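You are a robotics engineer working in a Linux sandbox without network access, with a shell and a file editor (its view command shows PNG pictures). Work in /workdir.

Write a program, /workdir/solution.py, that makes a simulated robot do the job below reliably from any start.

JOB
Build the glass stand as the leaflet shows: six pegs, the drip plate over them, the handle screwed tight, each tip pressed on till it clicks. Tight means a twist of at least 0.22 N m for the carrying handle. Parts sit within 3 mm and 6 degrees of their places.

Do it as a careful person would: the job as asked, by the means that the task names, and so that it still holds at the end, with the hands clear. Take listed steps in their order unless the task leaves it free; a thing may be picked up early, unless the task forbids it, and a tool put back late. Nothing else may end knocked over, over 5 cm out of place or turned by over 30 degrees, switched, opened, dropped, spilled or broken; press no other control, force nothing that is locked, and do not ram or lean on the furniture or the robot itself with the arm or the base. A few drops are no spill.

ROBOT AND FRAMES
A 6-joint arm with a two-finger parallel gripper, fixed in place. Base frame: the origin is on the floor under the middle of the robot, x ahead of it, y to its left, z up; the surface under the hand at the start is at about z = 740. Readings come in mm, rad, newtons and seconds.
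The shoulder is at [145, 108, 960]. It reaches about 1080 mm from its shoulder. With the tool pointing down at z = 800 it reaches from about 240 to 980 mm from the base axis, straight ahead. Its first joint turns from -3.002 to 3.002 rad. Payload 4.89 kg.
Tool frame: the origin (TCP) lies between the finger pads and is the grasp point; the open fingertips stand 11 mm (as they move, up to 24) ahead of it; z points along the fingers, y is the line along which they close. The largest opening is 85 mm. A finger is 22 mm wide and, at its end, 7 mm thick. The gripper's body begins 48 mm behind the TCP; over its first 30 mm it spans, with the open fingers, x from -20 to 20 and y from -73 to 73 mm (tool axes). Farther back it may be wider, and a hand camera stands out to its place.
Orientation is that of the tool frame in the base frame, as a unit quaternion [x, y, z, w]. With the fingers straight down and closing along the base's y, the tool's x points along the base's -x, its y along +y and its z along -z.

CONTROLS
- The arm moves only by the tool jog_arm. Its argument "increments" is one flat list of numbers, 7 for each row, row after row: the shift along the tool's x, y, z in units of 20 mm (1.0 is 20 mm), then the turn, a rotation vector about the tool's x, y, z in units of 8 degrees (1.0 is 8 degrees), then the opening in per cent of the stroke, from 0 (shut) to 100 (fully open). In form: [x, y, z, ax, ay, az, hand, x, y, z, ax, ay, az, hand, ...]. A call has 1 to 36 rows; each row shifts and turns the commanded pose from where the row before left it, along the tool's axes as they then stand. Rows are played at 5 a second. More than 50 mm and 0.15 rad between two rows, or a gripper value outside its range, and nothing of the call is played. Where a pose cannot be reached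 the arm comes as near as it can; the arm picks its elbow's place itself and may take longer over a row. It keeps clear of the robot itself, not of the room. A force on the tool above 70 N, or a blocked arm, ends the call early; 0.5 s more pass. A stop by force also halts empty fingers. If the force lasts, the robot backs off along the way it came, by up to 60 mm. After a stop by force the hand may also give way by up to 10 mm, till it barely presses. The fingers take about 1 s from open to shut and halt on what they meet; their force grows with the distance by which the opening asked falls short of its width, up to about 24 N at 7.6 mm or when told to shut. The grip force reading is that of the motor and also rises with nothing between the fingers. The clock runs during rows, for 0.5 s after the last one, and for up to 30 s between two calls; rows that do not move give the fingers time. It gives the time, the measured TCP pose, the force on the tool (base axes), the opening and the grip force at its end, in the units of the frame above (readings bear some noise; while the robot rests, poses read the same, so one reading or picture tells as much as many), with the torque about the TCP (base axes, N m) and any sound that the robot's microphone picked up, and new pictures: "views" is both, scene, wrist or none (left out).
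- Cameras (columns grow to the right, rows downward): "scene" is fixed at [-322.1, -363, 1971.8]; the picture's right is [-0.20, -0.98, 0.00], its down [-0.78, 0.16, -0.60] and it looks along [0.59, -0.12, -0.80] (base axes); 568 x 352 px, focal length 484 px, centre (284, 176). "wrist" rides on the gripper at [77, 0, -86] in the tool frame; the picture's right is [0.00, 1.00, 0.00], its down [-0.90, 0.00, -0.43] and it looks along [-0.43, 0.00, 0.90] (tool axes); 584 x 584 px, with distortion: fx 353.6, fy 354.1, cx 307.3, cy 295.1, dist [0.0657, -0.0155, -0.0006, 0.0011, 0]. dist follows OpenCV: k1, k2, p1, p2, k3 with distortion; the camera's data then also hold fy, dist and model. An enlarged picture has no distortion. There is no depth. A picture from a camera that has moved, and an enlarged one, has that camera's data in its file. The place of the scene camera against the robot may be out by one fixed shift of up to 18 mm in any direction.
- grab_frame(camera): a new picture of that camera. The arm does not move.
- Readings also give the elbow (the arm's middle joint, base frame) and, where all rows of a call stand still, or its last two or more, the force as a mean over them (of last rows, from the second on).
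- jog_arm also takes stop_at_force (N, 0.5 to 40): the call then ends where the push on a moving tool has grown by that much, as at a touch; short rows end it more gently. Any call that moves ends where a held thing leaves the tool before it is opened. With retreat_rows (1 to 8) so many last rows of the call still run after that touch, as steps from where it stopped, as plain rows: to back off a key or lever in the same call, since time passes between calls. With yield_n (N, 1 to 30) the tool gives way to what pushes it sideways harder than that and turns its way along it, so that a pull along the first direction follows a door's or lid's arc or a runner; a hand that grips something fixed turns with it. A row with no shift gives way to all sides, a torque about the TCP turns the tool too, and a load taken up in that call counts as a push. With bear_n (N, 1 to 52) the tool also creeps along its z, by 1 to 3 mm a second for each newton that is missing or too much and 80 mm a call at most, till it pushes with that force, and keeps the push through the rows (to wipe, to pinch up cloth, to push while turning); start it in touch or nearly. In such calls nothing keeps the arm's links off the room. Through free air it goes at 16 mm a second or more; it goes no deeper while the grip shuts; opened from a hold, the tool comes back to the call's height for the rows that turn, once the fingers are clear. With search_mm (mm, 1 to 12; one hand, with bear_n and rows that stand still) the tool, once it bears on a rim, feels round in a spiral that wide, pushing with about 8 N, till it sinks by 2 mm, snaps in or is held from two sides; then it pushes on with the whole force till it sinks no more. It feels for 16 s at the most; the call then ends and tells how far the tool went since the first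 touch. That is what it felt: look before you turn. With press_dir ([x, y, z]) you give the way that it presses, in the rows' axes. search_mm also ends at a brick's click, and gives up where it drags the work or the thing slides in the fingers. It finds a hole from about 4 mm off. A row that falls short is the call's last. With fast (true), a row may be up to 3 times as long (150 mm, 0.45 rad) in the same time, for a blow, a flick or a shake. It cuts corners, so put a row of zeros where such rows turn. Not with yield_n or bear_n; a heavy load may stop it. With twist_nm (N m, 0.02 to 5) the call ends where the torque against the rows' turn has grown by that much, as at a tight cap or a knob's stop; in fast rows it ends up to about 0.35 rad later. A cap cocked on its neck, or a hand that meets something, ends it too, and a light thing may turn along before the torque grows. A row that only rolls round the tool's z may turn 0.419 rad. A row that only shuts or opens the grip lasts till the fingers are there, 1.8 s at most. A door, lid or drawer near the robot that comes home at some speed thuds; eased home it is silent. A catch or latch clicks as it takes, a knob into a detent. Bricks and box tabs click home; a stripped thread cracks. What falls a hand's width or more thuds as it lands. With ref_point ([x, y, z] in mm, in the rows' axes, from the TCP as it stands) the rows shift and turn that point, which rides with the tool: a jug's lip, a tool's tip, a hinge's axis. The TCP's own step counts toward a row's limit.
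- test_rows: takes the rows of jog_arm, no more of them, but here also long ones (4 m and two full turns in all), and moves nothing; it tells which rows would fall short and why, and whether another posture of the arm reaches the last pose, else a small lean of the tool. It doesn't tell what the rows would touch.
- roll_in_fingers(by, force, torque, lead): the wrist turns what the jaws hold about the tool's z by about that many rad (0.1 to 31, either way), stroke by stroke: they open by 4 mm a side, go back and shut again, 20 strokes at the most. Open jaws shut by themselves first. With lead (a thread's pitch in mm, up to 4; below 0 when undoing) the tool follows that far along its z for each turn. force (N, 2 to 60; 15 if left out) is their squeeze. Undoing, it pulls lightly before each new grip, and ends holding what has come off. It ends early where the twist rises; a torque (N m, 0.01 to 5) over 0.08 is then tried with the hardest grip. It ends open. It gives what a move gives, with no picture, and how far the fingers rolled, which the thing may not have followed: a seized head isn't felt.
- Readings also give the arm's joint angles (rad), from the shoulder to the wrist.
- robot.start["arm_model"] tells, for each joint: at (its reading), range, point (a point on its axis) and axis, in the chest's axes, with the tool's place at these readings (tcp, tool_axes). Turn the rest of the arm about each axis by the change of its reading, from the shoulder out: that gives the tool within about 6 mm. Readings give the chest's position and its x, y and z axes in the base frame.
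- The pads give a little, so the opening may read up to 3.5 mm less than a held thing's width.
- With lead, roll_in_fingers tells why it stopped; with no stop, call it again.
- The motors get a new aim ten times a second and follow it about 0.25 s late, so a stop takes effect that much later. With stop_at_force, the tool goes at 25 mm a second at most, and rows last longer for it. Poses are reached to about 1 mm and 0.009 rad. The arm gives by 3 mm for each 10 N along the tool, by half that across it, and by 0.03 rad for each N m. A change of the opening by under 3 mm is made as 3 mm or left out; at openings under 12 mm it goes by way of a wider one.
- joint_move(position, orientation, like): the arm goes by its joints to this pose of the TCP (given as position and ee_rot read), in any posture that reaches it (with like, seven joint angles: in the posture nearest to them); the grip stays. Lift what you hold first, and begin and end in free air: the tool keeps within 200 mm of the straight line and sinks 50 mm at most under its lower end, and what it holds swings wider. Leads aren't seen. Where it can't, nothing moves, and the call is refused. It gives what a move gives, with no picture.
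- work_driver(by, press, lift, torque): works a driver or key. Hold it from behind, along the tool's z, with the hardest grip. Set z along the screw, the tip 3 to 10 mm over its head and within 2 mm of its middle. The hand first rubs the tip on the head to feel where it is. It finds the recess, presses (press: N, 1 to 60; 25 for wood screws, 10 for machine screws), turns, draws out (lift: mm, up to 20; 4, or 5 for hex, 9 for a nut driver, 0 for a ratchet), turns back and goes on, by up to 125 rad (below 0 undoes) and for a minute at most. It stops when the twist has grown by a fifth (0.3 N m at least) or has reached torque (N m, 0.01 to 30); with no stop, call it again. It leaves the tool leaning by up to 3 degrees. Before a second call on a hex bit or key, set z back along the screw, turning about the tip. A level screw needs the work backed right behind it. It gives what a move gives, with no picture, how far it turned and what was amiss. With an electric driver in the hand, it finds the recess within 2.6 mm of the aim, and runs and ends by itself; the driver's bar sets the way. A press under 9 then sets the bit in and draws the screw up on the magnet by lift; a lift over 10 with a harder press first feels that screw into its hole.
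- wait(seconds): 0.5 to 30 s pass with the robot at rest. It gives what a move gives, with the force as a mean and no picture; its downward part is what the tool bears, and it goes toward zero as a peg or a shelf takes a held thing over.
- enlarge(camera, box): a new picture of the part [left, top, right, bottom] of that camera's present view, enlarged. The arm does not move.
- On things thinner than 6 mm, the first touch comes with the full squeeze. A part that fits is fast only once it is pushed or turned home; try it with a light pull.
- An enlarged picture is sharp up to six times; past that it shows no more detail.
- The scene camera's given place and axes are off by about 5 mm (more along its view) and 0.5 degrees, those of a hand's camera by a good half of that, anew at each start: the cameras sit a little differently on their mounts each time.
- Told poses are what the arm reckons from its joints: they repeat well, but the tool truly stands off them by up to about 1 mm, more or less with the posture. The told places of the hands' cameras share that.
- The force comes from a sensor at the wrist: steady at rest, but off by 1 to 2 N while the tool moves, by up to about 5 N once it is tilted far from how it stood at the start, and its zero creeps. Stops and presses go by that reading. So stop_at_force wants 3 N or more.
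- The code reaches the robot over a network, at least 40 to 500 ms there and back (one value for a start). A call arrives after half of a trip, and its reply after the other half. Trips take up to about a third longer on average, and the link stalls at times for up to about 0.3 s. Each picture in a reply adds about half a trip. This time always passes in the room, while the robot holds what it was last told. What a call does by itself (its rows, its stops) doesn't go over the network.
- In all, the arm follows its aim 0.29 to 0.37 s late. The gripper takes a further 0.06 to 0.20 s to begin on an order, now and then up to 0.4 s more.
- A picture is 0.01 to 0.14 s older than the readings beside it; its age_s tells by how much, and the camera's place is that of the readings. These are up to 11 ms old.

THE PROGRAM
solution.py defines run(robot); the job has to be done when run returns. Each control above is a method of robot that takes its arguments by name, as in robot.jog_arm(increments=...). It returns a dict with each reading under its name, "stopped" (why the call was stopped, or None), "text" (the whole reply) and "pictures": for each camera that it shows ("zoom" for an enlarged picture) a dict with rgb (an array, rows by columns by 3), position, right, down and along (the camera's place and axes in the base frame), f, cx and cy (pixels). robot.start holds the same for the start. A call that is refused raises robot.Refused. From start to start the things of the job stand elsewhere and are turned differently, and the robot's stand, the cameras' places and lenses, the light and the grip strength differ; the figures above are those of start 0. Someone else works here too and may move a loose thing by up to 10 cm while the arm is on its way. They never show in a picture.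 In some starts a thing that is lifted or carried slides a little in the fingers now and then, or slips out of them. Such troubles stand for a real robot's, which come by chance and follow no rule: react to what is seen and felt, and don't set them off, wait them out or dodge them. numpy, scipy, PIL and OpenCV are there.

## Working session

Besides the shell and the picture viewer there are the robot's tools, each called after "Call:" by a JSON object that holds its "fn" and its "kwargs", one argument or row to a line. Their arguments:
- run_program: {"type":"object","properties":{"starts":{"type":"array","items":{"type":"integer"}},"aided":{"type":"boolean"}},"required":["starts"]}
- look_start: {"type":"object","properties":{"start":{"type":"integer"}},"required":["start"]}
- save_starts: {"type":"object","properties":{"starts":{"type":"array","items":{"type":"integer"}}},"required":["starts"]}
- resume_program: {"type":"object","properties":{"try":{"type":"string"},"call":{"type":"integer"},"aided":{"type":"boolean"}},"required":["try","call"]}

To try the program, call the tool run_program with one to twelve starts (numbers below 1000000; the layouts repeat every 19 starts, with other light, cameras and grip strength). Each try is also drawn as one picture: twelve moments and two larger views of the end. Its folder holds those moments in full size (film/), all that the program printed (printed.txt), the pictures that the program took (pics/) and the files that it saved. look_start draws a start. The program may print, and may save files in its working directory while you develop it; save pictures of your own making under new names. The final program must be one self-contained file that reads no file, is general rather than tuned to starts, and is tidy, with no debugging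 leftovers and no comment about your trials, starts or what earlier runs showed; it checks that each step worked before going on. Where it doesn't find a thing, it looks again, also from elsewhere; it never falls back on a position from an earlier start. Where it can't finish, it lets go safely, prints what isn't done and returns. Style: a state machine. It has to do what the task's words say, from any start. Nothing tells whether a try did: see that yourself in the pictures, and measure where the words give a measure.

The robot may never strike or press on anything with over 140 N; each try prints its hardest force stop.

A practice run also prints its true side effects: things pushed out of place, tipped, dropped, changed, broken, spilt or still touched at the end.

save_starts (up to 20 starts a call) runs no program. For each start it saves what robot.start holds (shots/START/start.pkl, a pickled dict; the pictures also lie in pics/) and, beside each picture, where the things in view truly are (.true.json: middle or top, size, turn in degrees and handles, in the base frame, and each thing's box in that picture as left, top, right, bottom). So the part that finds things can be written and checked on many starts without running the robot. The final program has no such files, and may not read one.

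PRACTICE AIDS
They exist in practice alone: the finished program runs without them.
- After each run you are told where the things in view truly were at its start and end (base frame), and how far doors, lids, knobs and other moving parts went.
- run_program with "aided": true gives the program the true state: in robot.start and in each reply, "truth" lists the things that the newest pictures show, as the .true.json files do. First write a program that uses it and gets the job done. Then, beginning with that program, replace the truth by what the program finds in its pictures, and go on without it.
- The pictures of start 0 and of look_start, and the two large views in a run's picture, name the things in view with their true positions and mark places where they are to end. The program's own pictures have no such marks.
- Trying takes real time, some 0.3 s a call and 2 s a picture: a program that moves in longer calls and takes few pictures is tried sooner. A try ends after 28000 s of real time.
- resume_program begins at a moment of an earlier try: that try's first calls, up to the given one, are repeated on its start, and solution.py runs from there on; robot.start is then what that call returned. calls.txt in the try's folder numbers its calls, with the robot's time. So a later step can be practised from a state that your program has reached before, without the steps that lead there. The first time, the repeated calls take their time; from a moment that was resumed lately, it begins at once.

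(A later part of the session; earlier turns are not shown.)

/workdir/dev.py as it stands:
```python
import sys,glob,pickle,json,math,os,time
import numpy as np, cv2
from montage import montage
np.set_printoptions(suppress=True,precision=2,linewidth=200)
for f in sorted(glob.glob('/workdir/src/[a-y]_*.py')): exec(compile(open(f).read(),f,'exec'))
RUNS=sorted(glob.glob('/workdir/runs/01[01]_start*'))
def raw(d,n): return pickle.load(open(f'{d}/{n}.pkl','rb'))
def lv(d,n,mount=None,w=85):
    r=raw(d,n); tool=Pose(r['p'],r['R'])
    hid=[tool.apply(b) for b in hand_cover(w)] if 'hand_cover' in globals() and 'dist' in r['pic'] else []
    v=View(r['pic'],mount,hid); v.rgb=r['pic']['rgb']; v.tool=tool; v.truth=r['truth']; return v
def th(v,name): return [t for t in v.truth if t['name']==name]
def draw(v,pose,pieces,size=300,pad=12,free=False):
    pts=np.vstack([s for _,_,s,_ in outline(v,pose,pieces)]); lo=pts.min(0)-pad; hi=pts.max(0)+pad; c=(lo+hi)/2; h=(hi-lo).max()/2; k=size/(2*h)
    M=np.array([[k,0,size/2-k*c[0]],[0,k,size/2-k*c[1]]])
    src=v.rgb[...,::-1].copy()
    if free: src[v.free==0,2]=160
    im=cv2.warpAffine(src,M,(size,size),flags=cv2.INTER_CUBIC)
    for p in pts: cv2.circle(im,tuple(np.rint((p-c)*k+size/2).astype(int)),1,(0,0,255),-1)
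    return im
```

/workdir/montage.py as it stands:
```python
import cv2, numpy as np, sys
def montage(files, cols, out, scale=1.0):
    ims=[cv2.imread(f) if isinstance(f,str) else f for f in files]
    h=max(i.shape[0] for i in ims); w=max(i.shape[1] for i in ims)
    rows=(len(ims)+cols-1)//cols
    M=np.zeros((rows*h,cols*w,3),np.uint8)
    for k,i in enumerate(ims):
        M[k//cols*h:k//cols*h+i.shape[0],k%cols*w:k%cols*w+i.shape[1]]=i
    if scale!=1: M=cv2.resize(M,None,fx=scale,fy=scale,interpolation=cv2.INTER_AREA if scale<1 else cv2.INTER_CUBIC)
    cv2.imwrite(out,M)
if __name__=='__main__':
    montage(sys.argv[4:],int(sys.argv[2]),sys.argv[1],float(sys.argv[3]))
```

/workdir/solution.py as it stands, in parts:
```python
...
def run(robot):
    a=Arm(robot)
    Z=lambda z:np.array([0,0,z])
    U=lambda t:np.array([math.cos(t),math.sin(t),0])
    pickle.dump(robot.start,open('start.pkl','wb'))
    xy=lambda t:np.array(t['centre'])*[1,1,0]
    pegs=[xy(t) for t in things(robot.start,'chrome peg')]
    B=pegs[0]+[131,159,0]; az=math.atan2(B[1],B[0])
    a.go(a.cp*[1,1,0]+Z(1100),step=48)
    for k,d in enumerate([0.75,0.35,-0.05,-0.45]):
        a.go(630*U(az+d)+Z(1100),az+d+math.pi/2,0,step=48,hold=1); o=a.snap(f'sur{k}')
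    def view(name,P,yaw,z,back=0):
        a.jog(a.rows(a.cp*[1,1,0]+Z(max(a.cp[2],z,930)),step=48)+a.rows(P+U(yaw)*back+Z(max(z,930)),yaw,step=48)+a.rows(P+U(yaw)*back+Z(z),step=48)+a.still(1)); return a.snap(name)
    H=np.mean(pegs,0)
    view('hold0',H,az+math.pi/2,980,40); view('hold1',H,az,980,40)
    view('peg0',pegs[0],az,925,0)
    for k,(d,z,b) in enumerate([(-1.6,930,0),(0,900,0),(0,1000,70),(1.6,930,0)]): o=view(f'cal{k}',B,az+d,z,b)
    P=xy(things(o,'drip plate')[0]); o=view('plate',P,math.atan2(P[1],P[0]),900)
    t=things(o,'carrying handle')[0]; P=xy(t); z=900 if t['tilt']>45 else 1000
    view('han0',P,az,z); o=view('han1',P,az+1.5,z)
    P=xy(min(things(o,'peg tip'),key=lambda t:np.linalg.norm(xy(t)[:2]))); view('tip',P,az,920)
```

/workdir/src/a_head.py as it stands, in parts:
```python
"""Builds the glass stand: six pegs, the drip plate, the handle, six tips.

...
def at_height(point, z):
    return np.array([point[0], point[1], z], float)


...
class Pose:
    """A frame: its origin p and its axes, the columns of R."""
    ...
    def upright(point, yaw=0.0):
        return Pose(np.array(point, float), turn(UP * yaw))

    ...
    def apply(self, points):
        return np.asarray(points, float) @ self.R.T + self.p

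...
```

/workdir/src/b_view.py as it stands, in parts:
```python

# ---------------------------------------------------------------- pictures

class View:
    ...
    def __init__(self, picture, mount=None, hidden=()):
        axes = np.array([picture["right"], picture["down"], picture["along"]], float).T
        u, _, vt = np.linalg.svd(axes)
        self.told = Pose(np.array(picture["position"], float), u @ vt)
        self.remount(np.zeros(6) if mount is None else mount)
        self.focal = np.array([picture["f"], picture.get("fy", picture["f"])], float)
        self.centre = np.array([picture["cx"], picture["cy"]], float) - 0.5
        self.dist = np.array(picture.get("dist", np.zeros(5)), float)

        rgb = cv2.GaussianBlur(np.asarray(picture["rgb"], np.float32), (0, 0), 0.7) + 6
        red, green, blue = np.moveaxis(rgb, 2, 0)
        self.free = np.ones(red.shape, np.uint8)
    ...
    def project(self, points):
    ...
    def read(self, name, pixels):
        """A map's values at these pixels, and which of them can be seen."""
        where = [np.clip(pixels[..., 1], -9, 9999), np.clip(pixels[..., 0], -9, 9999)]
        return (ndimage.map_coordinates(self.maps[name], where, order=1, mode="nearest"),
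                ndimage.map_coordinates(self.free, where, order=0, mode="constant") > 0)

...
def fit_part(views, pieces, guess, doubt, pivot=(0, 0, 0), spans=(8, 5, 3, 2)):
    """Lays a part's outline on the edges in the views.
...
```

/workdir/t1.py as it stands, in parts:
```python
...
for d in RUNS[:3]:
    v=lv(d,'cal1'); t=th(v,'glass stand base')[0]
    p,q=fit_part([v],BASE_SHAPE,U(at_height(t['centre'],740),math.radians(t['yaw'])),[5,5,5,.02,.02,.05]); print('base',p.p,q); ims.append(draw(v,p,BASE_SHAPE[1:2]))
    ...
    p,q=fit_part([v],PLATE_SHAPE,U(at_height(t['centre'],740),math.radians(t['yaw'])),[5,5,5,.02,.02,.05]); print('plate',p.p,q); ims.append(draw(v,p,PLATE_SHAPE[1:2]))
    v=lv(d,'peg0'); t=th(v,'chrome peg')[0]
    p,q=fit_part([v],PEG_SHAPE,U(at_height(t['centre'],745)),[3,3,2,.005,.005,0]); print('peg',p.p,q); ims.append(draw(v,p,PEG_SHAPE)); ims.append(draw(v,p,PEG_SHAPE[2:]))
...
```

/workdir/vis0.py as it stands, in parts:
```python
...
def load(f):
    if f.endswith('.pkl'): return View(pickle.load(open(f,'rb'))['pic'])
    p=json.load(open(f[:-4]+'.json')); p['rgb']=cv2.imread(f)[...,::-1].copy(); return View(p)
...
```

View /workdir/m1.png

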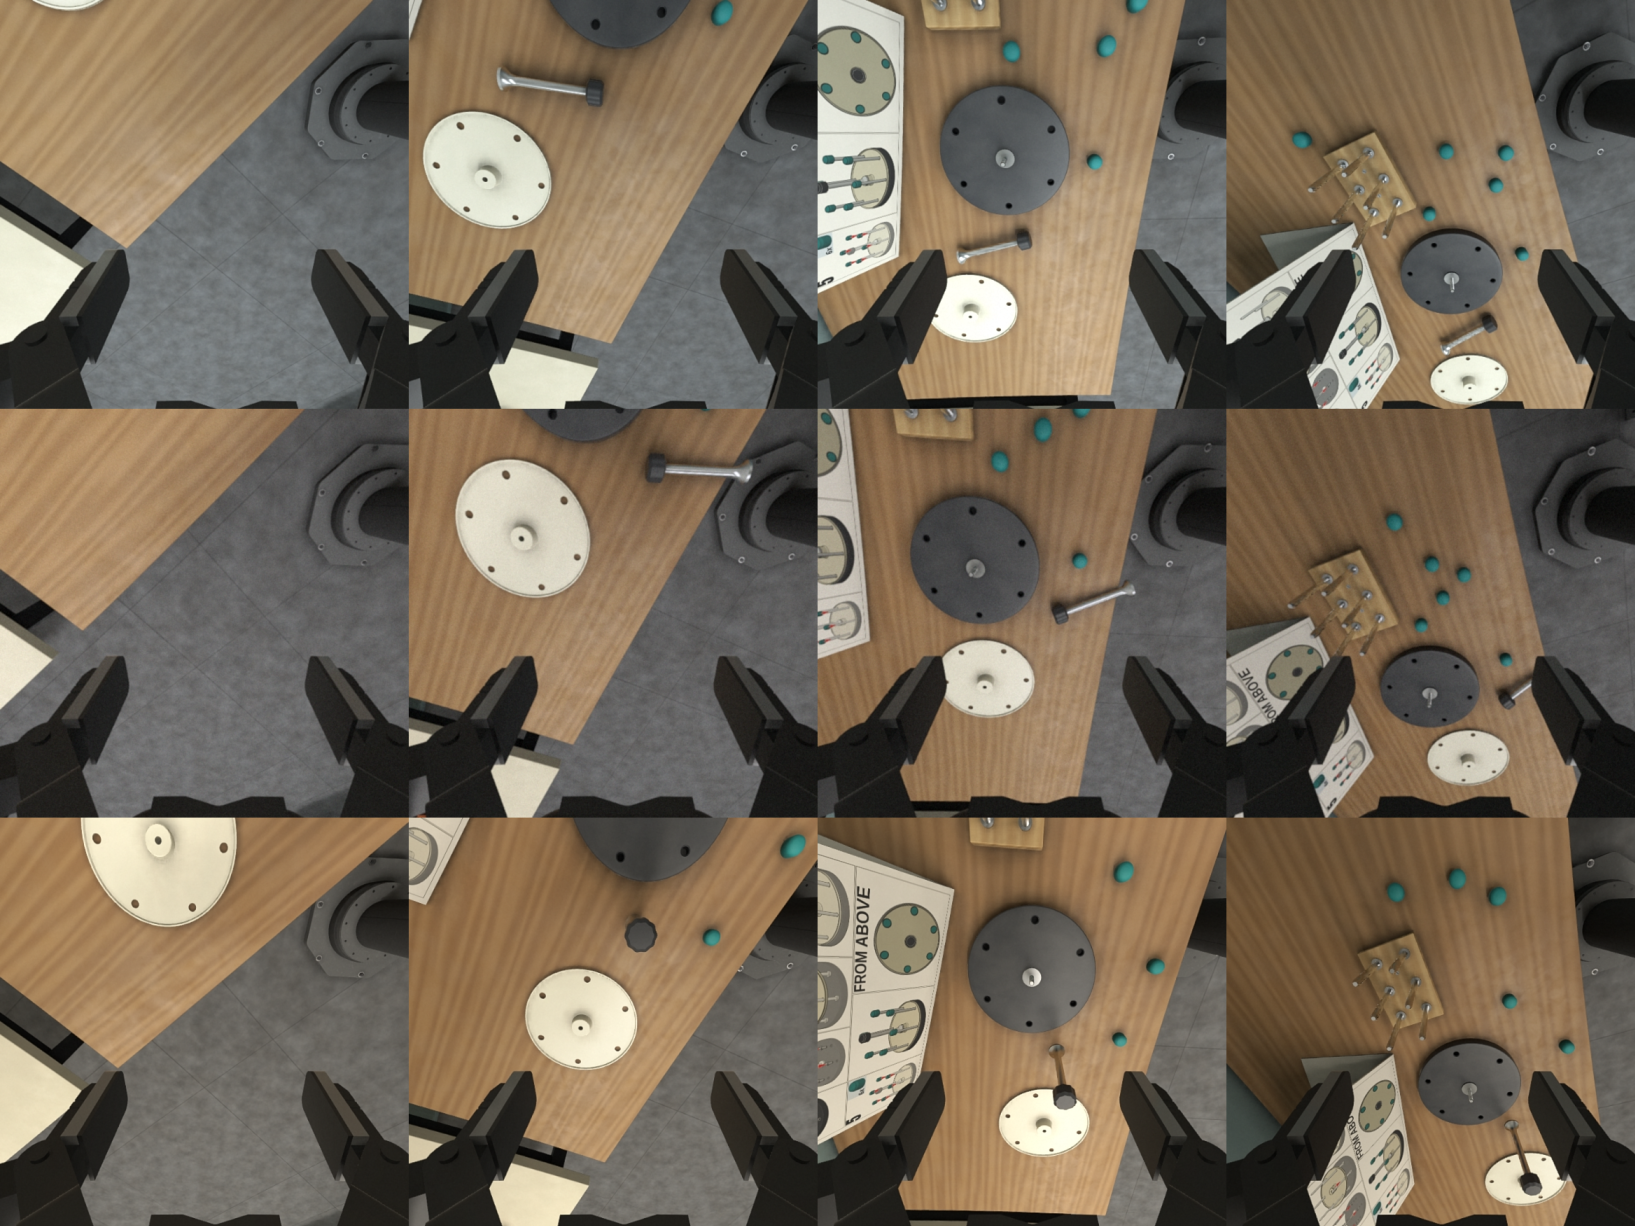

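View /workdir/start0/pics/000_scene.png

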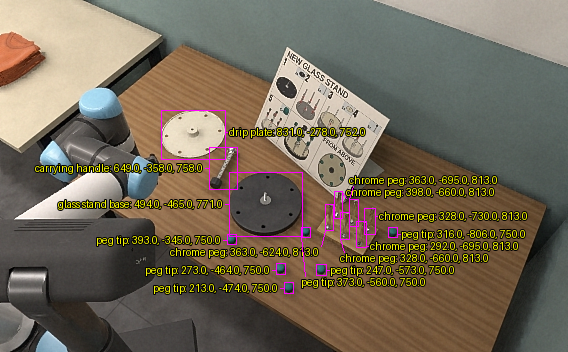

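```bash
cd /workdir && cat > lay.py <<'E'
import json,glob,math,numpy as np,cv2,pickle
from montage import montage
ims=[]
for s in range(19):
    T=json.load(open(glob.glob(f'shots/{s}/pics/*scene.true.json')[0]))['things']
    st=pickle.load(open(f'shots/{s}/start.pkl','rb')); sc=st['pictures']['scene']
    B=[t for t in T if t['name']=='glass stand base'][0]['centre']
    # ortho at z=750 in table frame
    k=0.36; W,H=int(1100*k),int(760*k)
    uu,vv=np.meshgrid(np.arange(W),np.arange(H))
    a=(uu-W/2)/k; b=(H*0.5-vv)/k
    f=np.array([math.cos(-math.pi/4),math.sin(-math.pi/4)]); r=np.array([f[1],-f[0]])
    P=np.dstack([B[0]+a*r[0]+b*f[0],B[1]+a*r[1]+b*f[1],np.full(a.shape,750.)])-sc['position']
    z=P@sc['along']; mx=sc['cx']+sc['f']*(P@sc['right'])/z; my=sc['cy']+sc['f']*(P@sc['down'])/z
    im=cv2.remap(sc['rgb'][...,::-1].copy(),mx.astype(np.float32),my.astype(np.float32),cv2.INTER_CUBIC)
    cv2.putText(im,str(s),(5,20),0,0.7,(0,0,255),2); ims.append(im)
    if s<3: print([ (t['name'],t['centre'],t['size'],t['yaw']) for t in T if t['name'] not in('chrome peg','peg tip','drip plate','carrying handle')])
montage(ims,4,'m1.png')
E
python3 lay.py
```

```text
[('glass stand base', [494.0, -465.0, 771.0], [220.0, 220.0, 62.0], -135.0)]
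[('glass stand base', [529.0, -430.0, 771.0], [220.0, 220.0, 62.0], -135.0)]Traceback (most recent call last):
  File "/workdir/lay.py", line 7, in <module>
    B=[t for t in T if t['name']=='glass stand base'][0]['centre']
      ~~~~~~~~~~~~~~~~~~~~~~~~~~~~~~~~~~~~~~~~~~~~~~~^^^
IndexError: list index out of range
```

View /workdir/m1.png

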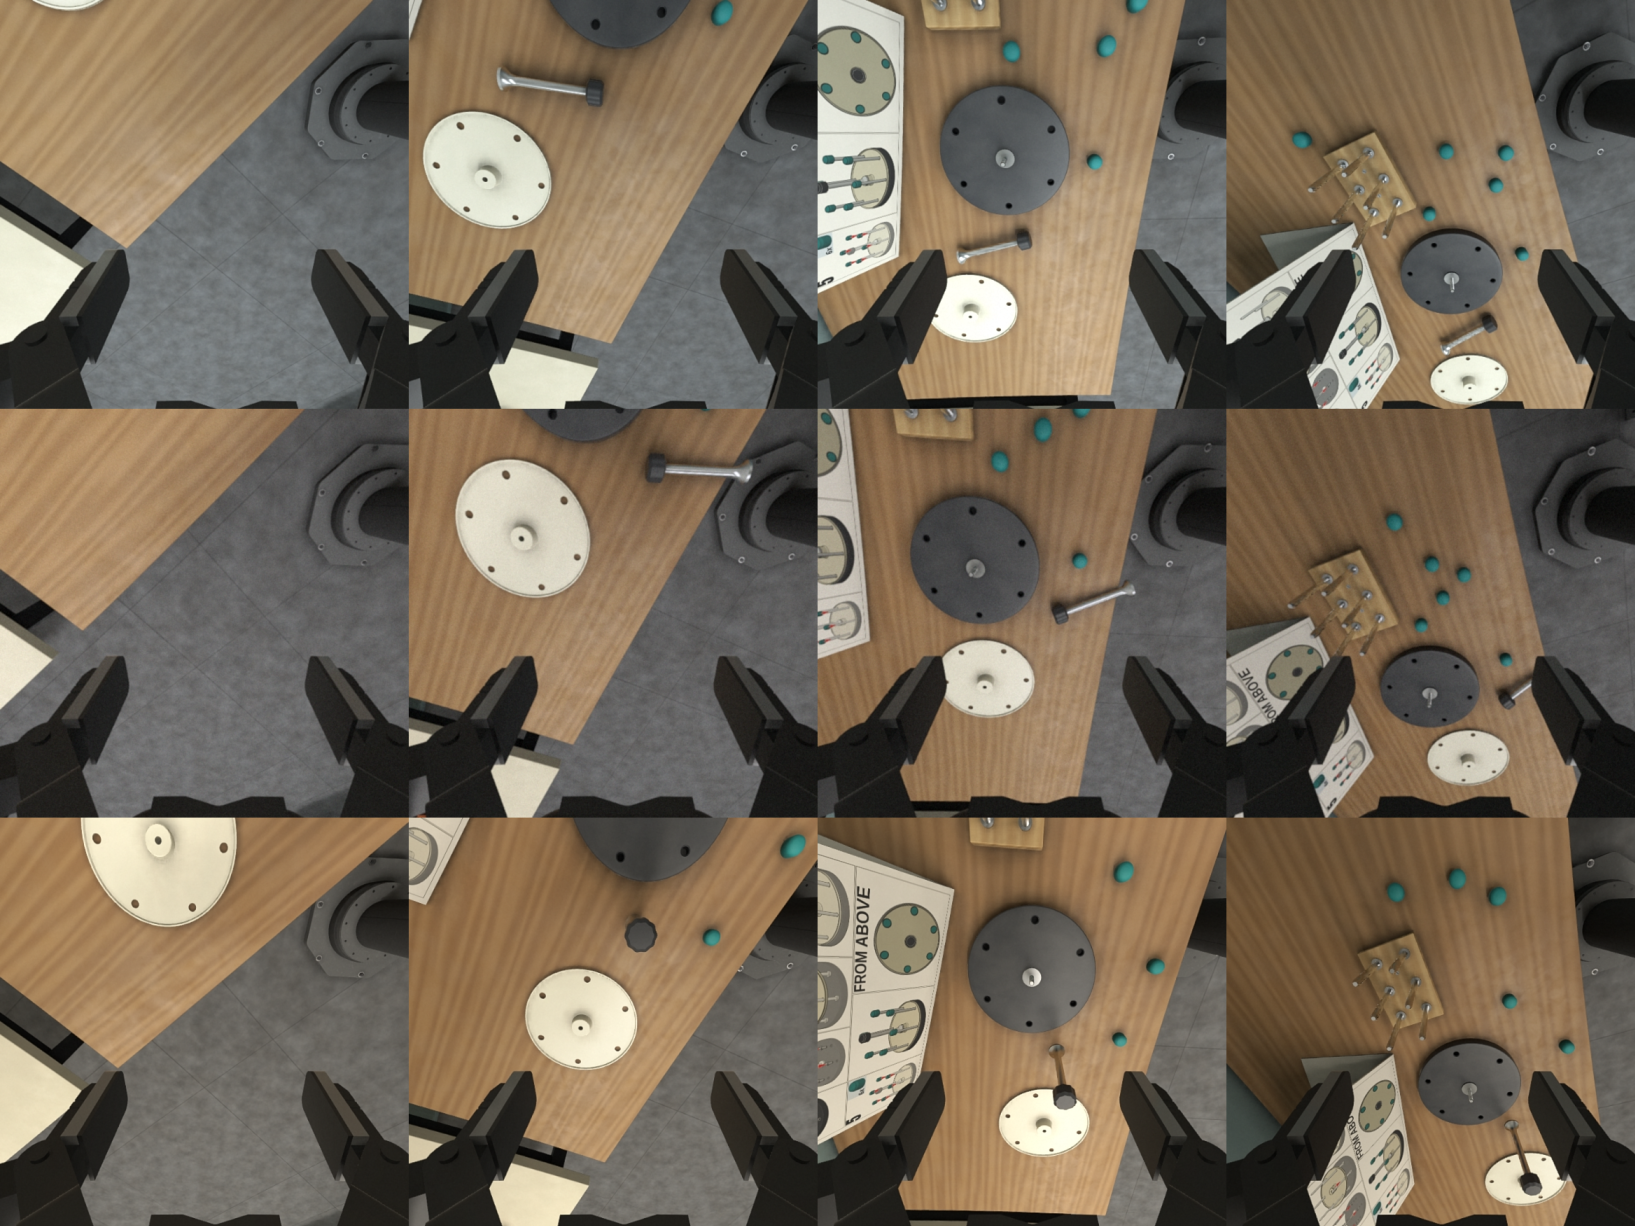

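```bash
cd /workdir && python3 - <<'E'
s=open('lay.py').read()
s=s.replace("B=[t for t in T if t['name']=='glass stand base'][0]['centre']","B=np.mean([t['centre'] for t in T if t['name']=='chrome peg'],0)+[149,212,0]; print(s,B[:2].round(),[t['centre'] for t in T if t['name']=='glass stand base'],len(T),sc['position'])")
s=s.replace("    if s<3: print","    if 0: print")
open('lay.py','w').write(s)
E
python3 lay.py
```

```text
0 [ 494. -465.] [[494.0, -465.0, 771.0]] 15 [-322.1 -363.  1971.8]
1 [ 530. -430.] [[529.0, -430.0, 771.0]] 15 [ -96.5 -318.8 1645.2]
2 [ 565. -465.] [] 14 [ 743.3  312.3 1401.3]
3 [ 565. -465.] [] 14 [ 807.8  547.9 1837.2]
4 [ 529. -501.] [[529.0, -501.0, 771.0]] 15 [ 973.3  202.  1413.7]
5 [ 565. -465.] [[564.0, -465.0, 771.0]] 15 [ -20.8 -677.9 1590.2]
6 [ 494. -536.] [] 14 [-376.4 -470.2 1836.7]
7 [ 530. -430.] [] 14 [ 624.1  414.2 1435.1]
8 [ 459. -359.] [[458.0, -359.0, 771.0]] 15 [-365.  -445.3 1410.6]
9 [ 565. -394.] [[564.0, -394.0, 771.0]] 15 [-187.3 -517.2 1500.7]
10 [ 565. -465.] [] 14 [ 801.1   26.4 1646. ]
11 [ 600. -359.] [] 14 [-119.2 -453.6 1959.9]
12 [ 494. -395.] [[494.0, -394.0, 771.0]] 16 [ 724.3  280.7 1524.2]
13 [ 494. -395.] [[494.0, -395.0, 771.0]] 15 [ 888.2  357.3 1435.8]
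14 [ 565. -394.] [[564.0, -394.0, 771.0]] 15 [-151.1 -425.6 1448.1]
15 [ 565. -465.] [[564.0, -465.0, 771.0]] 15 [ 943.   305.4 1930.4]
16 [ 565. -394.] [] 14 [ 674.3  480.7 1391.9]
17 [ 600. -430.] [[600.0, -430.0, 771.0]] 15 [ 937.4  114.3 1646.6]
18 [ 459. -430.] [[458.0, -430.0, 771.0]] 15 [ 523.   317.8 1520.2]
```

View /workdir/m1.png

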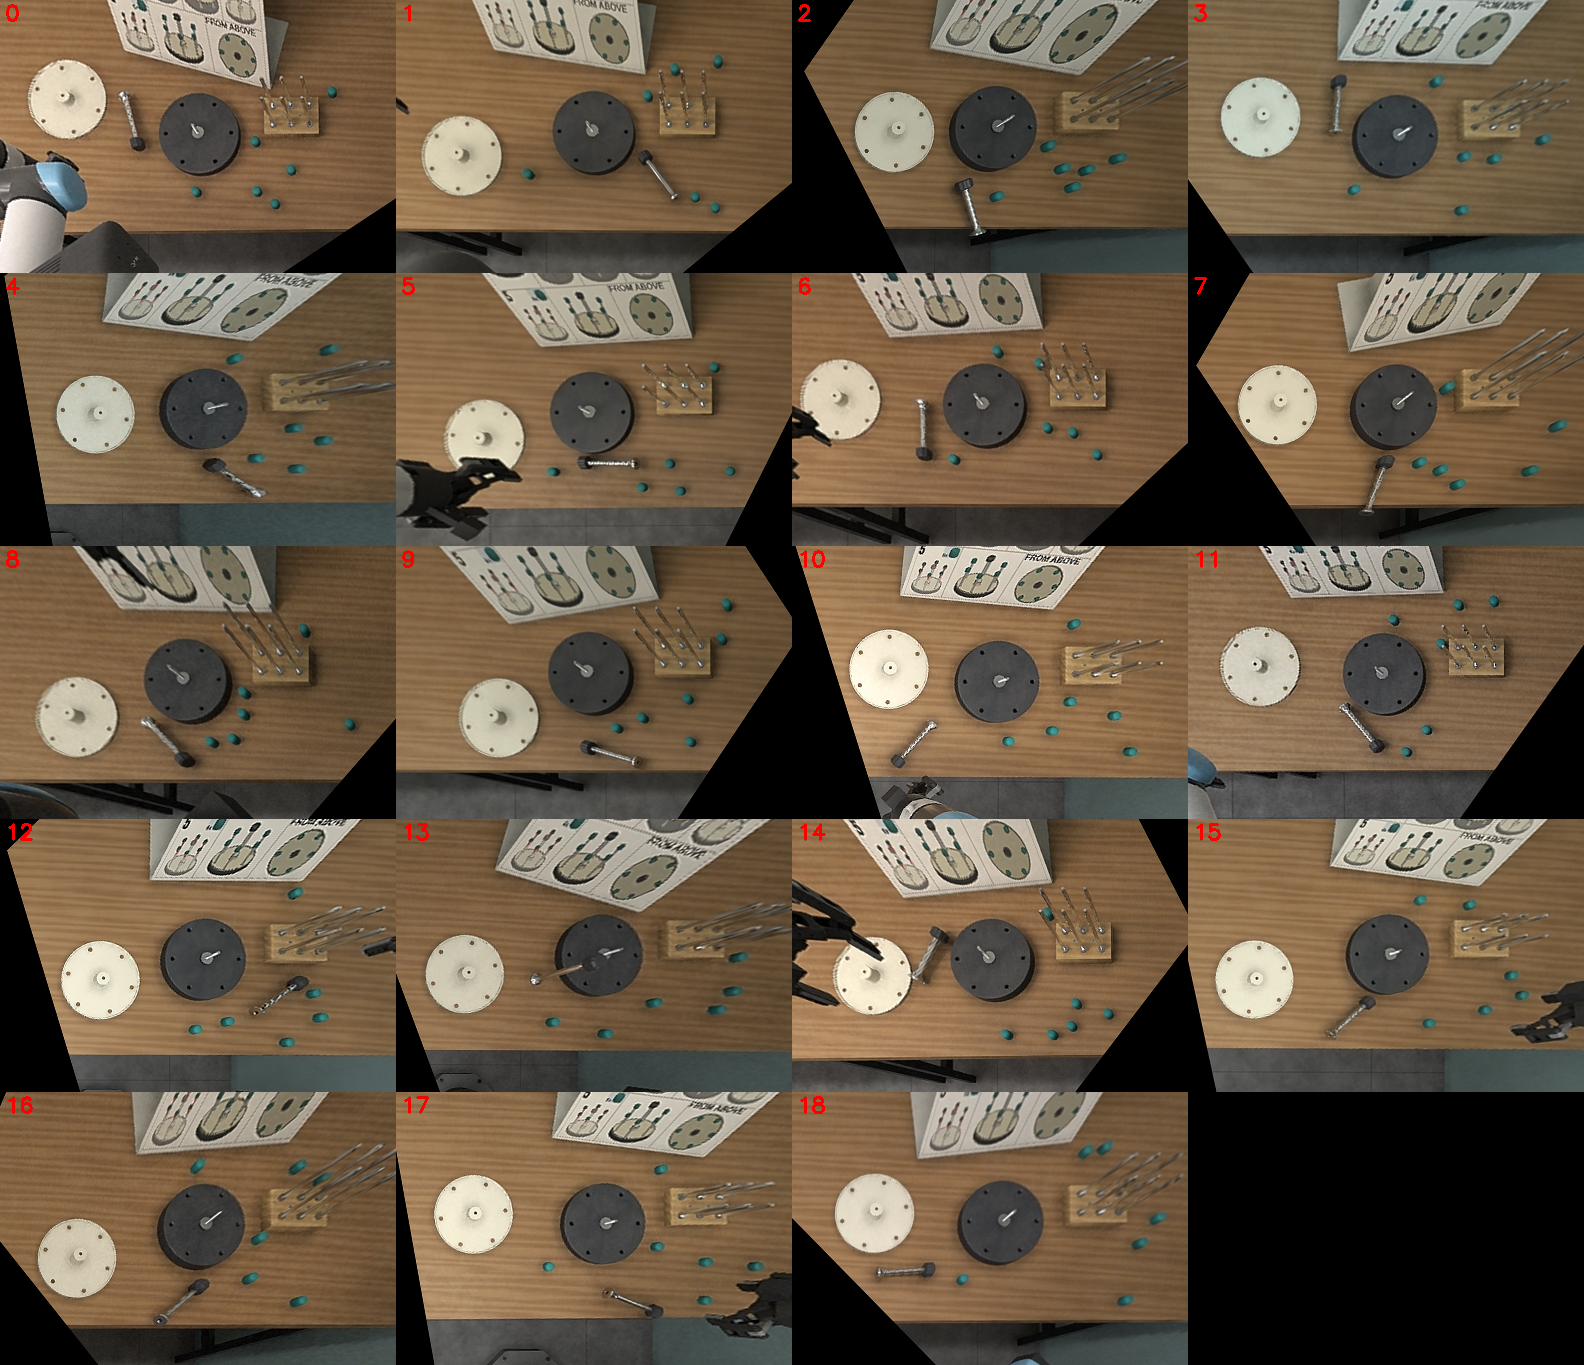

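```bash
cd /workdir && python3 - <<'E'
import pickle,numpy as np
np.set_printoptions(suppress=True,precision=3,linewidth=200)
st=pickle.load(open('shots/0/start.pkl','rb'))
print([k for k in st]); print(st['arm_model'])
print(st['text'][:1500])
for s in range(19):
    st=pickle.load(open(f'shots/{s}/start.pkl','rb')); print(s,st['position'],st['ee_rot'],st['joint angles'],st['grip_width'],st['chest position'])
print({k:(v if k!='rgb' else v.shape) for k,v in st['pictures']['wrist'].items()})
E
head -c 1500 runs/009_start2/calls.txt | tail -c 600; ls runs/009_start2/pics | head -5; cat runs/009_start2/printed.txt | head -20
```

```text
['stopped', 'text', 'clock', 'position', 'ee_rot', 'contact_force', 'wrist_torque', 'grip_width', 'gripper_force', 'joint angles', 'elbow', 'chest position', 'chest axes', 'pictures', 'arm_model']
{'at': [-0.66811, -0.18832, 0.0, 2.10975, 1.92265, 1.57062, -0.66898], 'range': [[-2.96706, 2.96706], [-1.65806, 1.95477], [0.0, 0.0], [0.03491, 2.86234], [-1.15192, 4.76475], [-2.96706, 2.96706], [-3.05433, 3.05433]], 'point': [[60.0, 0.0, 0.0], [145.5, 108.3, 0.0], [145.5, 108.3, 0.0], [1.9, 54.8, 417.5], [290.9, -173.3, 282.8], [369.6, -73.6, 282.8], [448.2, -135.6, 182.9]], 'axis': [[0.0, 0.0, 1.0], [0.6195, 0.785, 0.0], [0.0, 0.0, 0.0], [0.6195, 0.785, 0.0], [-0.6195, -0.785, 0.0], [-0.785, 0.6195, -0.0012], [0.001, -0.0006, -1.0]], 'slides': [False, False, False, False, False, False, False], 'tcp': [448.3, -135.7, 40.9], 'tool_axes': [[-1.0, -0.001, -0.001], [-0.001, 1.0, -0.0006], [0.001, -0.0006, -1.0]]}
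clock: 0.0
position: [448.4, -135.6, 1000.9]
ee_rot: [-0.001, 1.0, 0.0, 0.001]
contact_force: [0.0, 0.0, 0.0]
wrist_torque: [0.0, 0.0, 0.0]
grip_width: 85.1
gripper_force: 0.1
joint angles: [-0.668, -0.188, 0.0, 2.11, 1.923, 1.571, -0.668]
elbow: [2.2, 55.0, 1376.9]
chest position: [-0.1, 0.1, 959.9]
chest axes: [[1.0, 0.0004, 0.0], [-0.0004, 1.0, 0.0], [0.0, 0.0, 1.0]]
0 [448.4, -135.6, 1000.9] [-0.001, 1.0, 0.0, 0.001] [-0.668, -0.188, 0.0, 2.11, 1.923, 1.571, -0.668] 85.1 [-0.1, 0.1, 959.9]
1 [632.3, -122.5, 1020.8] [-0.001, 1.0, 0.0, 0.0] [-0.442, 0.223, 0.0, 1.637, 1.861, 1.571, -0.443] 85.1 [0.1, 0.1, 960.0]
2 [67.8, -539.0, 1063.1] [0.001, 1.0, -0.001, 0.0] [-1.808, 0.089, 0.0, 1.682, 1.773, 1.569, -1.806] 85.3 [0.1, 0.1, 960.0]
3 [199.1, -482.2, 1064.8] [0.0, 1.0, 0.0, 0.0] [-1.56, -0.002, 0.0, 1.772, 1.772, 1.571, -1.56] 85.2 [0.2, -0.1, 960.0]
4 [209.3, -398.6, 1008.0] [0.0, 1.0, -0.001, 0.0] [-1.532, -0.157, 0.0, 2.065, 1.909, 1.571, -1.532] 85.3 [-0.1, 0.0, 960.1]
5 [403.9, -296.1, 1012.6] [0.001, 1.0, 0.0, 0.0] [-1.012, -0.086, 0.0, 1.991, 1.904, 1.571, -1.011] 85.1 [0.0, 0.0, 960.0]
6 [428.6, -203.4, 1050.4] [-0.001, 1.0, -0.001, -0.001] [-0.827, -0.197, 0.0, 1.986, 1.787, 1.573, -0.827] 85.1 [-0.1, 0.0, 960.0]
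7 [97.1, -476.6, 1052.7] [0.0, 1.0, 0.0, 0.0] [-1.778, -0.054, 0.0, 1.855, 1.803, 1.569, -1.777] 85.2 [-0.1, -0.0, 960.0]
8 [208.5, -508.4, 1065.4] [0.001, 1.0, 0.0, 0.0] [-1.543, 0.066, 0.0, 1.702, 1.768, 1.571, -1.541] 85.2 [-0.1, 0.1, 960.0]
9 [604.0, -195.6, 1066.7] [0.0, 1.0, 0.0, 0.0] [-0.579, 0.182, 0.0, 1.567, 1.749, 1.571, -0.579] 85.1 [-0.1, -0.1, 959.9]
10 [602.6, -19.6, 1005.2] [0.0, 1.0, 0.0, 0.0] [-0.286, 0.136, 0.0, 1.784, 1.918, 1.571, -0.286] 85.1 [-0.1, -0.1, 960.0]
11 [551.1, 102.3, 985.2] [0.0, 1.0, 0.0, 0.001] [-0.066, 0.058, 0.0, 1.927, 1.984, 1.571, -0.066] 85.2 [0.0, 0.2, 959.9]
12 [380.0, -428.4, 1024.7] [-0.001, 1.0, 0.0, 0.0] [-1.183, 0.103, 0.0, 1.77, 1.871, 1.571, -1.185] 85.1 [-0.1, 0.0, 959.9]
13 [273.6, -345.7, 1040.5] [0.0, 1.0, 0.0, 0.0] [-1.354, -0.232, 0.0, 2.037, 1.805, 1.571, -1.353] 85.2 [0.2, 0.2, 960.1]
14 [355.2, -248.9, 1086.4] [-0.001, 1.0, 0.0, 0.0] [-1.056, -0.307, 0.0, 1.97, 1.665, 1.571, -1.056] 85.2 [0.0, -0.1, 960.1]
15 [367.8, -387.3, 1063.6] [-0.002, 1.0, 0.001, -0.001] [-1.173, -0.016, 0.0, 1.791, 1.77, 1.573, -1.176] 85.1 [0.1, 0.1, 960.2]
16 [115.1, -540.9, 988.5] [0.0, 1.0, 0.0, 0.0] [-1.719, 0.152, 0.0, 1.81, 1.962, 1.571, -1.719] 85.3 [0.1, -0.1, 960.0]
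17 [394.6, -351.4, 985.9] [-0.001, 1.0, 0.0, 0.0] [-1.089, 0.017, 0.0, 1.967, 1.984, 1.571, -1.091] 85.1 [0.1, 0.1, 960.0]
18 [185.8, -420.6, 1074.3] [-0.001, 1.0, 0.0, 0.0] [-1.59, -0.162, 0.0, 1.895, 1.733, 1.571, -1.593] 85.2 [-0.1, 0.0, 960.1]
{'position': array([ 109.3, -420.2, 1160.4]), 'right': array([-0.004,  1.   , -0.   ]), 'down': array([0.902, 0.004, 0.431]), 'along': array([ 0.431,  0.002, -0.902]), 'f': 353.6, 'cx': 307.3, 'cy': 295.1, 'fy': 354.1, 'dist': array([ 0.066, -0.015, -0.001,  0.001,  0.   ]), 'model': 'radial', 'age_s': 0.115, 'rgb': (584, 584, 3)}
3 s jog_arm
50 151.5 s jog_arm
51 152.8 s jog_arm
52 158.5 s jog_arm
53 160.1 s jog_arm
54 161.2 s jog_arm
55 161.2 s grab_frame
56 166.0 s jog_arm
57 167.8 s jog_arm
58 169.7 s jog_arm
59 173.6 s jog_arm
60 176.2 s jog_arm
61 193.7 s jog_arm
62 195.6 s jog_arm
63 196.7 s jog_arm
64 196.8 s grab_frame
65 198.2 s jog_arm
66 198.3 s grab_frame
67 198.4 s grab_frame
68 201.5 s jog_arm
69 203.8 s jog_arm
70 203.9 s grab_frame
71 205.3 s jog_arm
72 205.4 s grab_frame
73 207.2 s jog_arm
74 207.2 s grab_frame
75 209.0 s jog_arm
76 211.1 s jog_arm
77 211.2 s grab_frame
78 211.3 s grab_frame
79 211.4 s194_zoom.json
194_zoom.png
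196_wrist.json
196_wrist.png
199_wrist.json
[347.6] at: p [ 295.8 -514.1  767.2] F [-0.7, 1.1, 0.1] T [-0.14, -0.1, 0.01] w 46.4 gf 0.1 err [-0.2  0.9  0.2] [ 3.38  2.93 -3.11] | 
[349.3] grip: p [ 295.8 -514.1  767.4] F [-0.7, 1.2, 0.0] T [-0.15, -0.09, 0.01] w 21.2 gf 40.5 err [-0.2  0.9  0.4] [ 3.38  2.93 -3.11] | mean force: [-0.6, 1.06, 0.17]
[353.4] over: p [ 478.  -441.3  919.8] F [-0.1, 0.5, 0.5] T [-0.08, 0.0, 0.0] w 23.1 gf 40.6 err [ 0.63  0.71 -0.2 ] [ 3.38  2.93 -3.11] | 
[356.5] touch: p [ 476.9 -441.4  902.7] F [-1.5, 0.3, 1.6] T [-0.04, -0.13, 0.01] w 24.8 gf 40.1 err [-0.47  0.61 22.7 ] [ 3.38  2.93 -3.11] | stopped in row 12: the force on the tool changed by as much as was asked; the commanded pose now lies on the row's line, as far along as the tool got
{'name': 'peg tip', 'centre': [478.0, -442.0, 886.0], 'size': [25.0, 25.0, 21.0], 'yaw': -138.0, 'tilt': 0, 'foot_top_z': [876.0, 897.0]}
[358.0] push: p [ 476.8 -441.5  902.3] F [-1.5, 0.6, 4.0] T [-0.05, -0.11, 0.01] w 24.8 gf 39.8 err [-0.1 -0.1  1.1] [ 0.22 -0.22 -0.  ] | mean force: [-1.57, 0.36, 4.19]
[359.3] push: p [ 477.3 -441.8  901.6] F [-1.6, 0.3, 5.2] T [0.08, -0.03, 0.0] w 24.8 gf 40.2 err [ 0.4 -0.4  1.9] [ 0.22 -0.22 -0.  ] | mean force: [-2.05, 0.42, 5.36]
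[360.6] push: p [ 477.1 -441.7  900.5] F [-1.5, 0.5, 6.6] T [0.02, -0.07, 0.02] w 24.8 gf 40.2 err [-0.2  0.1  0.4] [ 0.22 -0.22 -0.  ] | mean force: [-1.58, 0.62, 6.31]
[361.9] push: p [ 476.9 -441.8  899.8] F [-1.4, 1.0, 8.5] T [-0.03, -0.06, 0.02] w 24.8 gf 39.6 err [-0.4  0.   1.2] [ 0.22 -0.22 -0.  ] | mean force: [-1.37, 0.99, 8.64]
[363.2] push: p [ 477.2 -441.7  899.3] F [-1.4, 1.1, 10.9] T [-0.03, -0.06, 0.01] w 24.8 gf 39.7 err [-0.1  0.1  2.2] [-2.4 -1.3  0. ] | mean force: [-1.38, 1.15, 10.66]
[364.6] push: p [ 477.2 -441.9  899. ] F [-1.3, 1.1, 11.8] T [-0.01, -0.04, 0.01] w 24.8 gf 40.0 err [ 0.  -0.2  1.2] [-0.54  0.55  0.  ] | mean force: [-1.4, 1.19, 11.7]
[365.9] push: p [ 477.4 -441.7  894.5] F [-1.9, 1.0, 7.7] T [-0.1, -0.1, -0.02] w 24.8 gf 39.7 err [ 0.2  0.  -1.8] [0.23 2.39 0.  ] | mean force: [-1.82, 0.69, 7.71] ; heard: snap
[367.2] push: p [ 477.4 -441.9  894.5] F [-1.9, 1.5, 9.9] T [-0.1, -0.11, -0.01] w 24.8 gf 40.2 err [ 0.  -0.2  1.5] [-1.85 -0.76 -0.  ] | mean force: [-1.78, 1.51, 9.9]
[368.6] push: p [ 477.5 -442.2  894.4] F [-1.8, 1.7, 11.9] T [-0.09, -0.11, -0.01] w 24.8 gf 40.0 err [ 0.1 -0.3  1.4] [-0.54  0.55  0.  ] | mean force: [-1.73, 1.7, 12.0]
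[369.9] push: p [ 477.9 -442.   894.3] F [-2.5, 1.8, 16.4] T [-0.13, -0.06, 0.0] w 24.8 gf 40.0 err [ 0.5 -0.1  2.8] [-2.39  1.31  0.  ] | mean force: [-2.6, 1.75, 16.11]
{'name': 'peg tip', 'centre': [478.0, -442.0, 878.0], 'size': [25.0, 25.0, 21.0], 'yaw': -138.0, 'tilt': 1, 'foot_top_z': [867.0, 889.0]}
[371.4] pull: p [ 477.7 -442.2  894.3] F [-2.1, 1.3, 9.5] T [-0.1, -0.09, -0.01] w 24.8 gf 40.1 err [-0.2 -0.2 -3. ] [ 4.78 -3.07 -0.  ] | mean force: [-2.22, 1.71, 10.5]
[372.7] pull: p [ 477.6 -441.9  894.4] F [-1.6, 1.3, 5.9] T [-0.06, -0.1, -0.01] w 24.8 gf 39.9 err [-0.1  0.3 -1.9] [-6.1  -1.94  0.01] | mean force: [-1.71, 1.59, 6.21]
[374.4] open: p [ 477.4 -441.7  894.4] F [-0.7, 0.6, 1.1] T [-0.09, -0.11, -0.01] w 46.8 gf 0.1 err [-0.2  0.2  0. ] [ 0.77  1.85 -0.  ] | mean force: [-0.83, 0.76, 0.95]
{'name': 'peg tip', 'centre': [477.0, -442.0, 878.0], 'size': [25.0, 25.0, 21.0], 'yaw': -138.0, 'tilt': 1, 'foot_top_z': [867.0, 889.0]}
```

```bash
cd /workdir && cat > src/c_hand.py <<'E'


# ---------------------------------------------------------------- the hand and the arm

STROKE = 85.0


def fingertip(width):
    """How far the fingertips stand ahead of the TCP at this opening."""
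    return math.sqrt(57.5 ** 2 - (width / 2 - 5.5) ** 2) - 33


def finger_boxes(width):
    """The pads, then the links and the palm, as (middle, half size) in the tool frame."""
    tip, half = fingertip(width), width / 2
    one_side = [(11, half, half + 8, tip - 20, tip),
                (12, half, half + 13, tip - 38, tip - 20),
                (14, half, half + 24, tip - 46, tip - 38),
                (20, max(half - 10, 0), half + 32, tip - 60, tip - 46),
                (20, 0, 62 + width / 7.5, -95, tip - 60)]
    return np.array([[(0, side * (inner + outer) / 2, (back + front) / 2), (x, (outer - inner) / 2, (front - back) / 2)]
                     for x, inner, outer, back, front in one_side for side in (1, -1)])


BODY_BOXES = np.array([[(0, 0, -114), (38, 43, 38)],
                       [(69, 0, -104), (33, 22, 33)],
                       [(-49, 0, -108), (12, 25, 28)]], float)
CORNERS = np.array([(x, y, z) for x in (-1, 1) for y in (-1, 1) for z in (-1, 1)], float)


def hand_cover(width):
    """The bodies that hide part of the wrist picture, in the tool frame."""
    return [middle + CORNERS * (half + 1) for middle, half in finger_boxes(width)]
E
cat > t2.py <<'E'
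from dev import *
ims=[]
for d,n,w in [(RUNS[0],'sur2',85),('runs/009_start2','tover1',24.8),('runs/005_start2','over0',10),('runs/007_start2','hheld2',35.3),('runs/009_start2','tat1',46.4),('runs/006_start2','pover',35.9)]:
    v=lv(d,n,w=w); im=np.clip(v.rgb[...,::-1]*1.3+15,0,255).astype(np.uint8).copy()
    cs,_=cv2.findContours(1-v.free,cv2.RETR_LIST,cv2.CHAIN_APPROX_NONE); cv2.drawContours(im,cs,-1,(0,0,255),1); ims.append(im)
montage(ims,3,'m1.png')
E
python3 t2.py
```

```text
(no output)
```

View /workdir/m1.png

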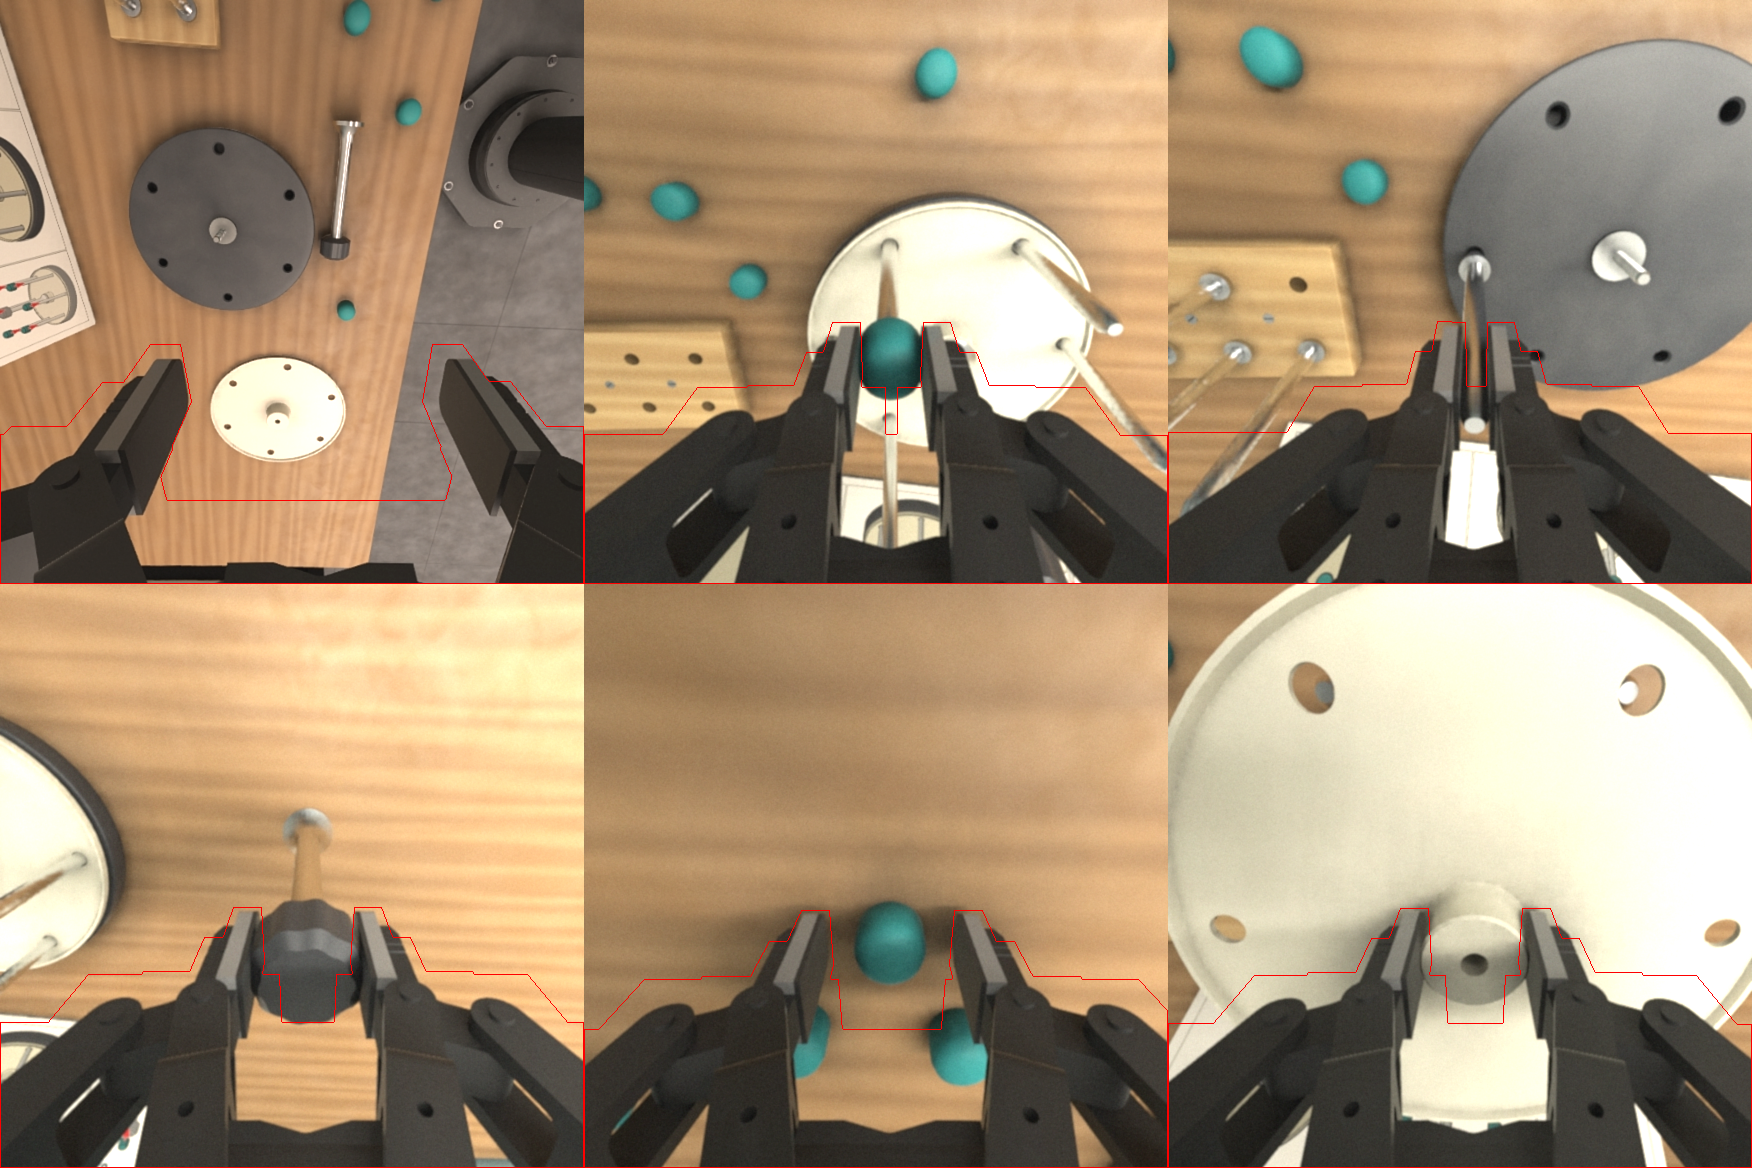

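```bash
cd /workdir && python3 - <<'E'
s=open('src/c_hand.py').read()
a=s.index('def finger_boxes'); 
s=s[:a]+'''def box(x, y, z):
    """The middle and the half size of a box, from its three ranges."""
    low, high = np.sort(np.array([x, y, z], float), axis=1).T
    return np.array([(low + high) / 2, (high - low) / 2])


def hand_boxes(width):
    """The hand in the tool frame: the pads first, the body and the camera last."""
    tip, half = fingertip(width), width / 2
    finger = [(11, half + 8, tip - 20, tip), (12, half + 13, tip - 38, tip - 20), (14, half + 24, tip - 46, tip - 38),
              (20, min(half + 32, 73), tip - 60, tip - 46), (20, 62 + width / 7.5, -95, tip - 60)]
    return np.array([box((-x, x), (side * half, side * outer), (back, front))
                     for x, outer, back, front in finger for side in (1, -1)]
                    + [box((-20, 20), (-43, 43), (-78, -55)), box((-38, 38), (-43, 43), (-152, -76)),
                       box((-61, -38), (-25, 25), (-136, -80)), box((36, 102), (-22, 22), (-137, -71))])


CORNERS = np.array([(x, y, z) for x in (-1, 1) for y in (-1, 1) for z in (-1, 1)], float)


def hand_cover(width):
    """The bodies that hide part of the wrist picture, in the tool frame."""
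    return [middle + CORNERS * (half + [1, 0, 1]) for middle, half in hand_boxes(width)[:-3]]
'''
open('src/c_hand.py','w').write(s)
E
cat > t3.py <<'E'
from dev import *
ims=[]
for d in [RUNS[0],RUNS[3],RUNS[7]]:
    v=lv(d,'cal1'); t=th(v,'glass stand base')[0]
    p,q=fit_part([v],BASE_SHAPE,Pose.upright(at_height(t['centre'],740),math.radians(t['yaw'])),[5,5,5,.02,.02,.05])
    pts=[p.apply(h+UP*22) for h in HOLES]; pts=sorted(pts,key=lambda P:v.project(P)[1])
    for P,r in [(pts[0],22),(pts[2],22),(p.at(35),60),(p.at(22)+(pts[0]-p.at(22))*110/90,22),(p.at(22)+(pts[2]-p.at(22))*110/90,22)]:
        c=v.project(P); k=300/(2*r); M=np.array([[k,0,150-k*c[0]],[0,k,150-k*c[1]]])
        ims.append(np.clip(cv2.warpAffine(v.rgb[...,::-1].copy(),M,(300,300),flags=cv2.INTER_CUBIC)*1.4,0,255).astype(np.uint8))
montage(ims,5,'m1.png')
E
python3 t3.py
```

```text
(no output)
```

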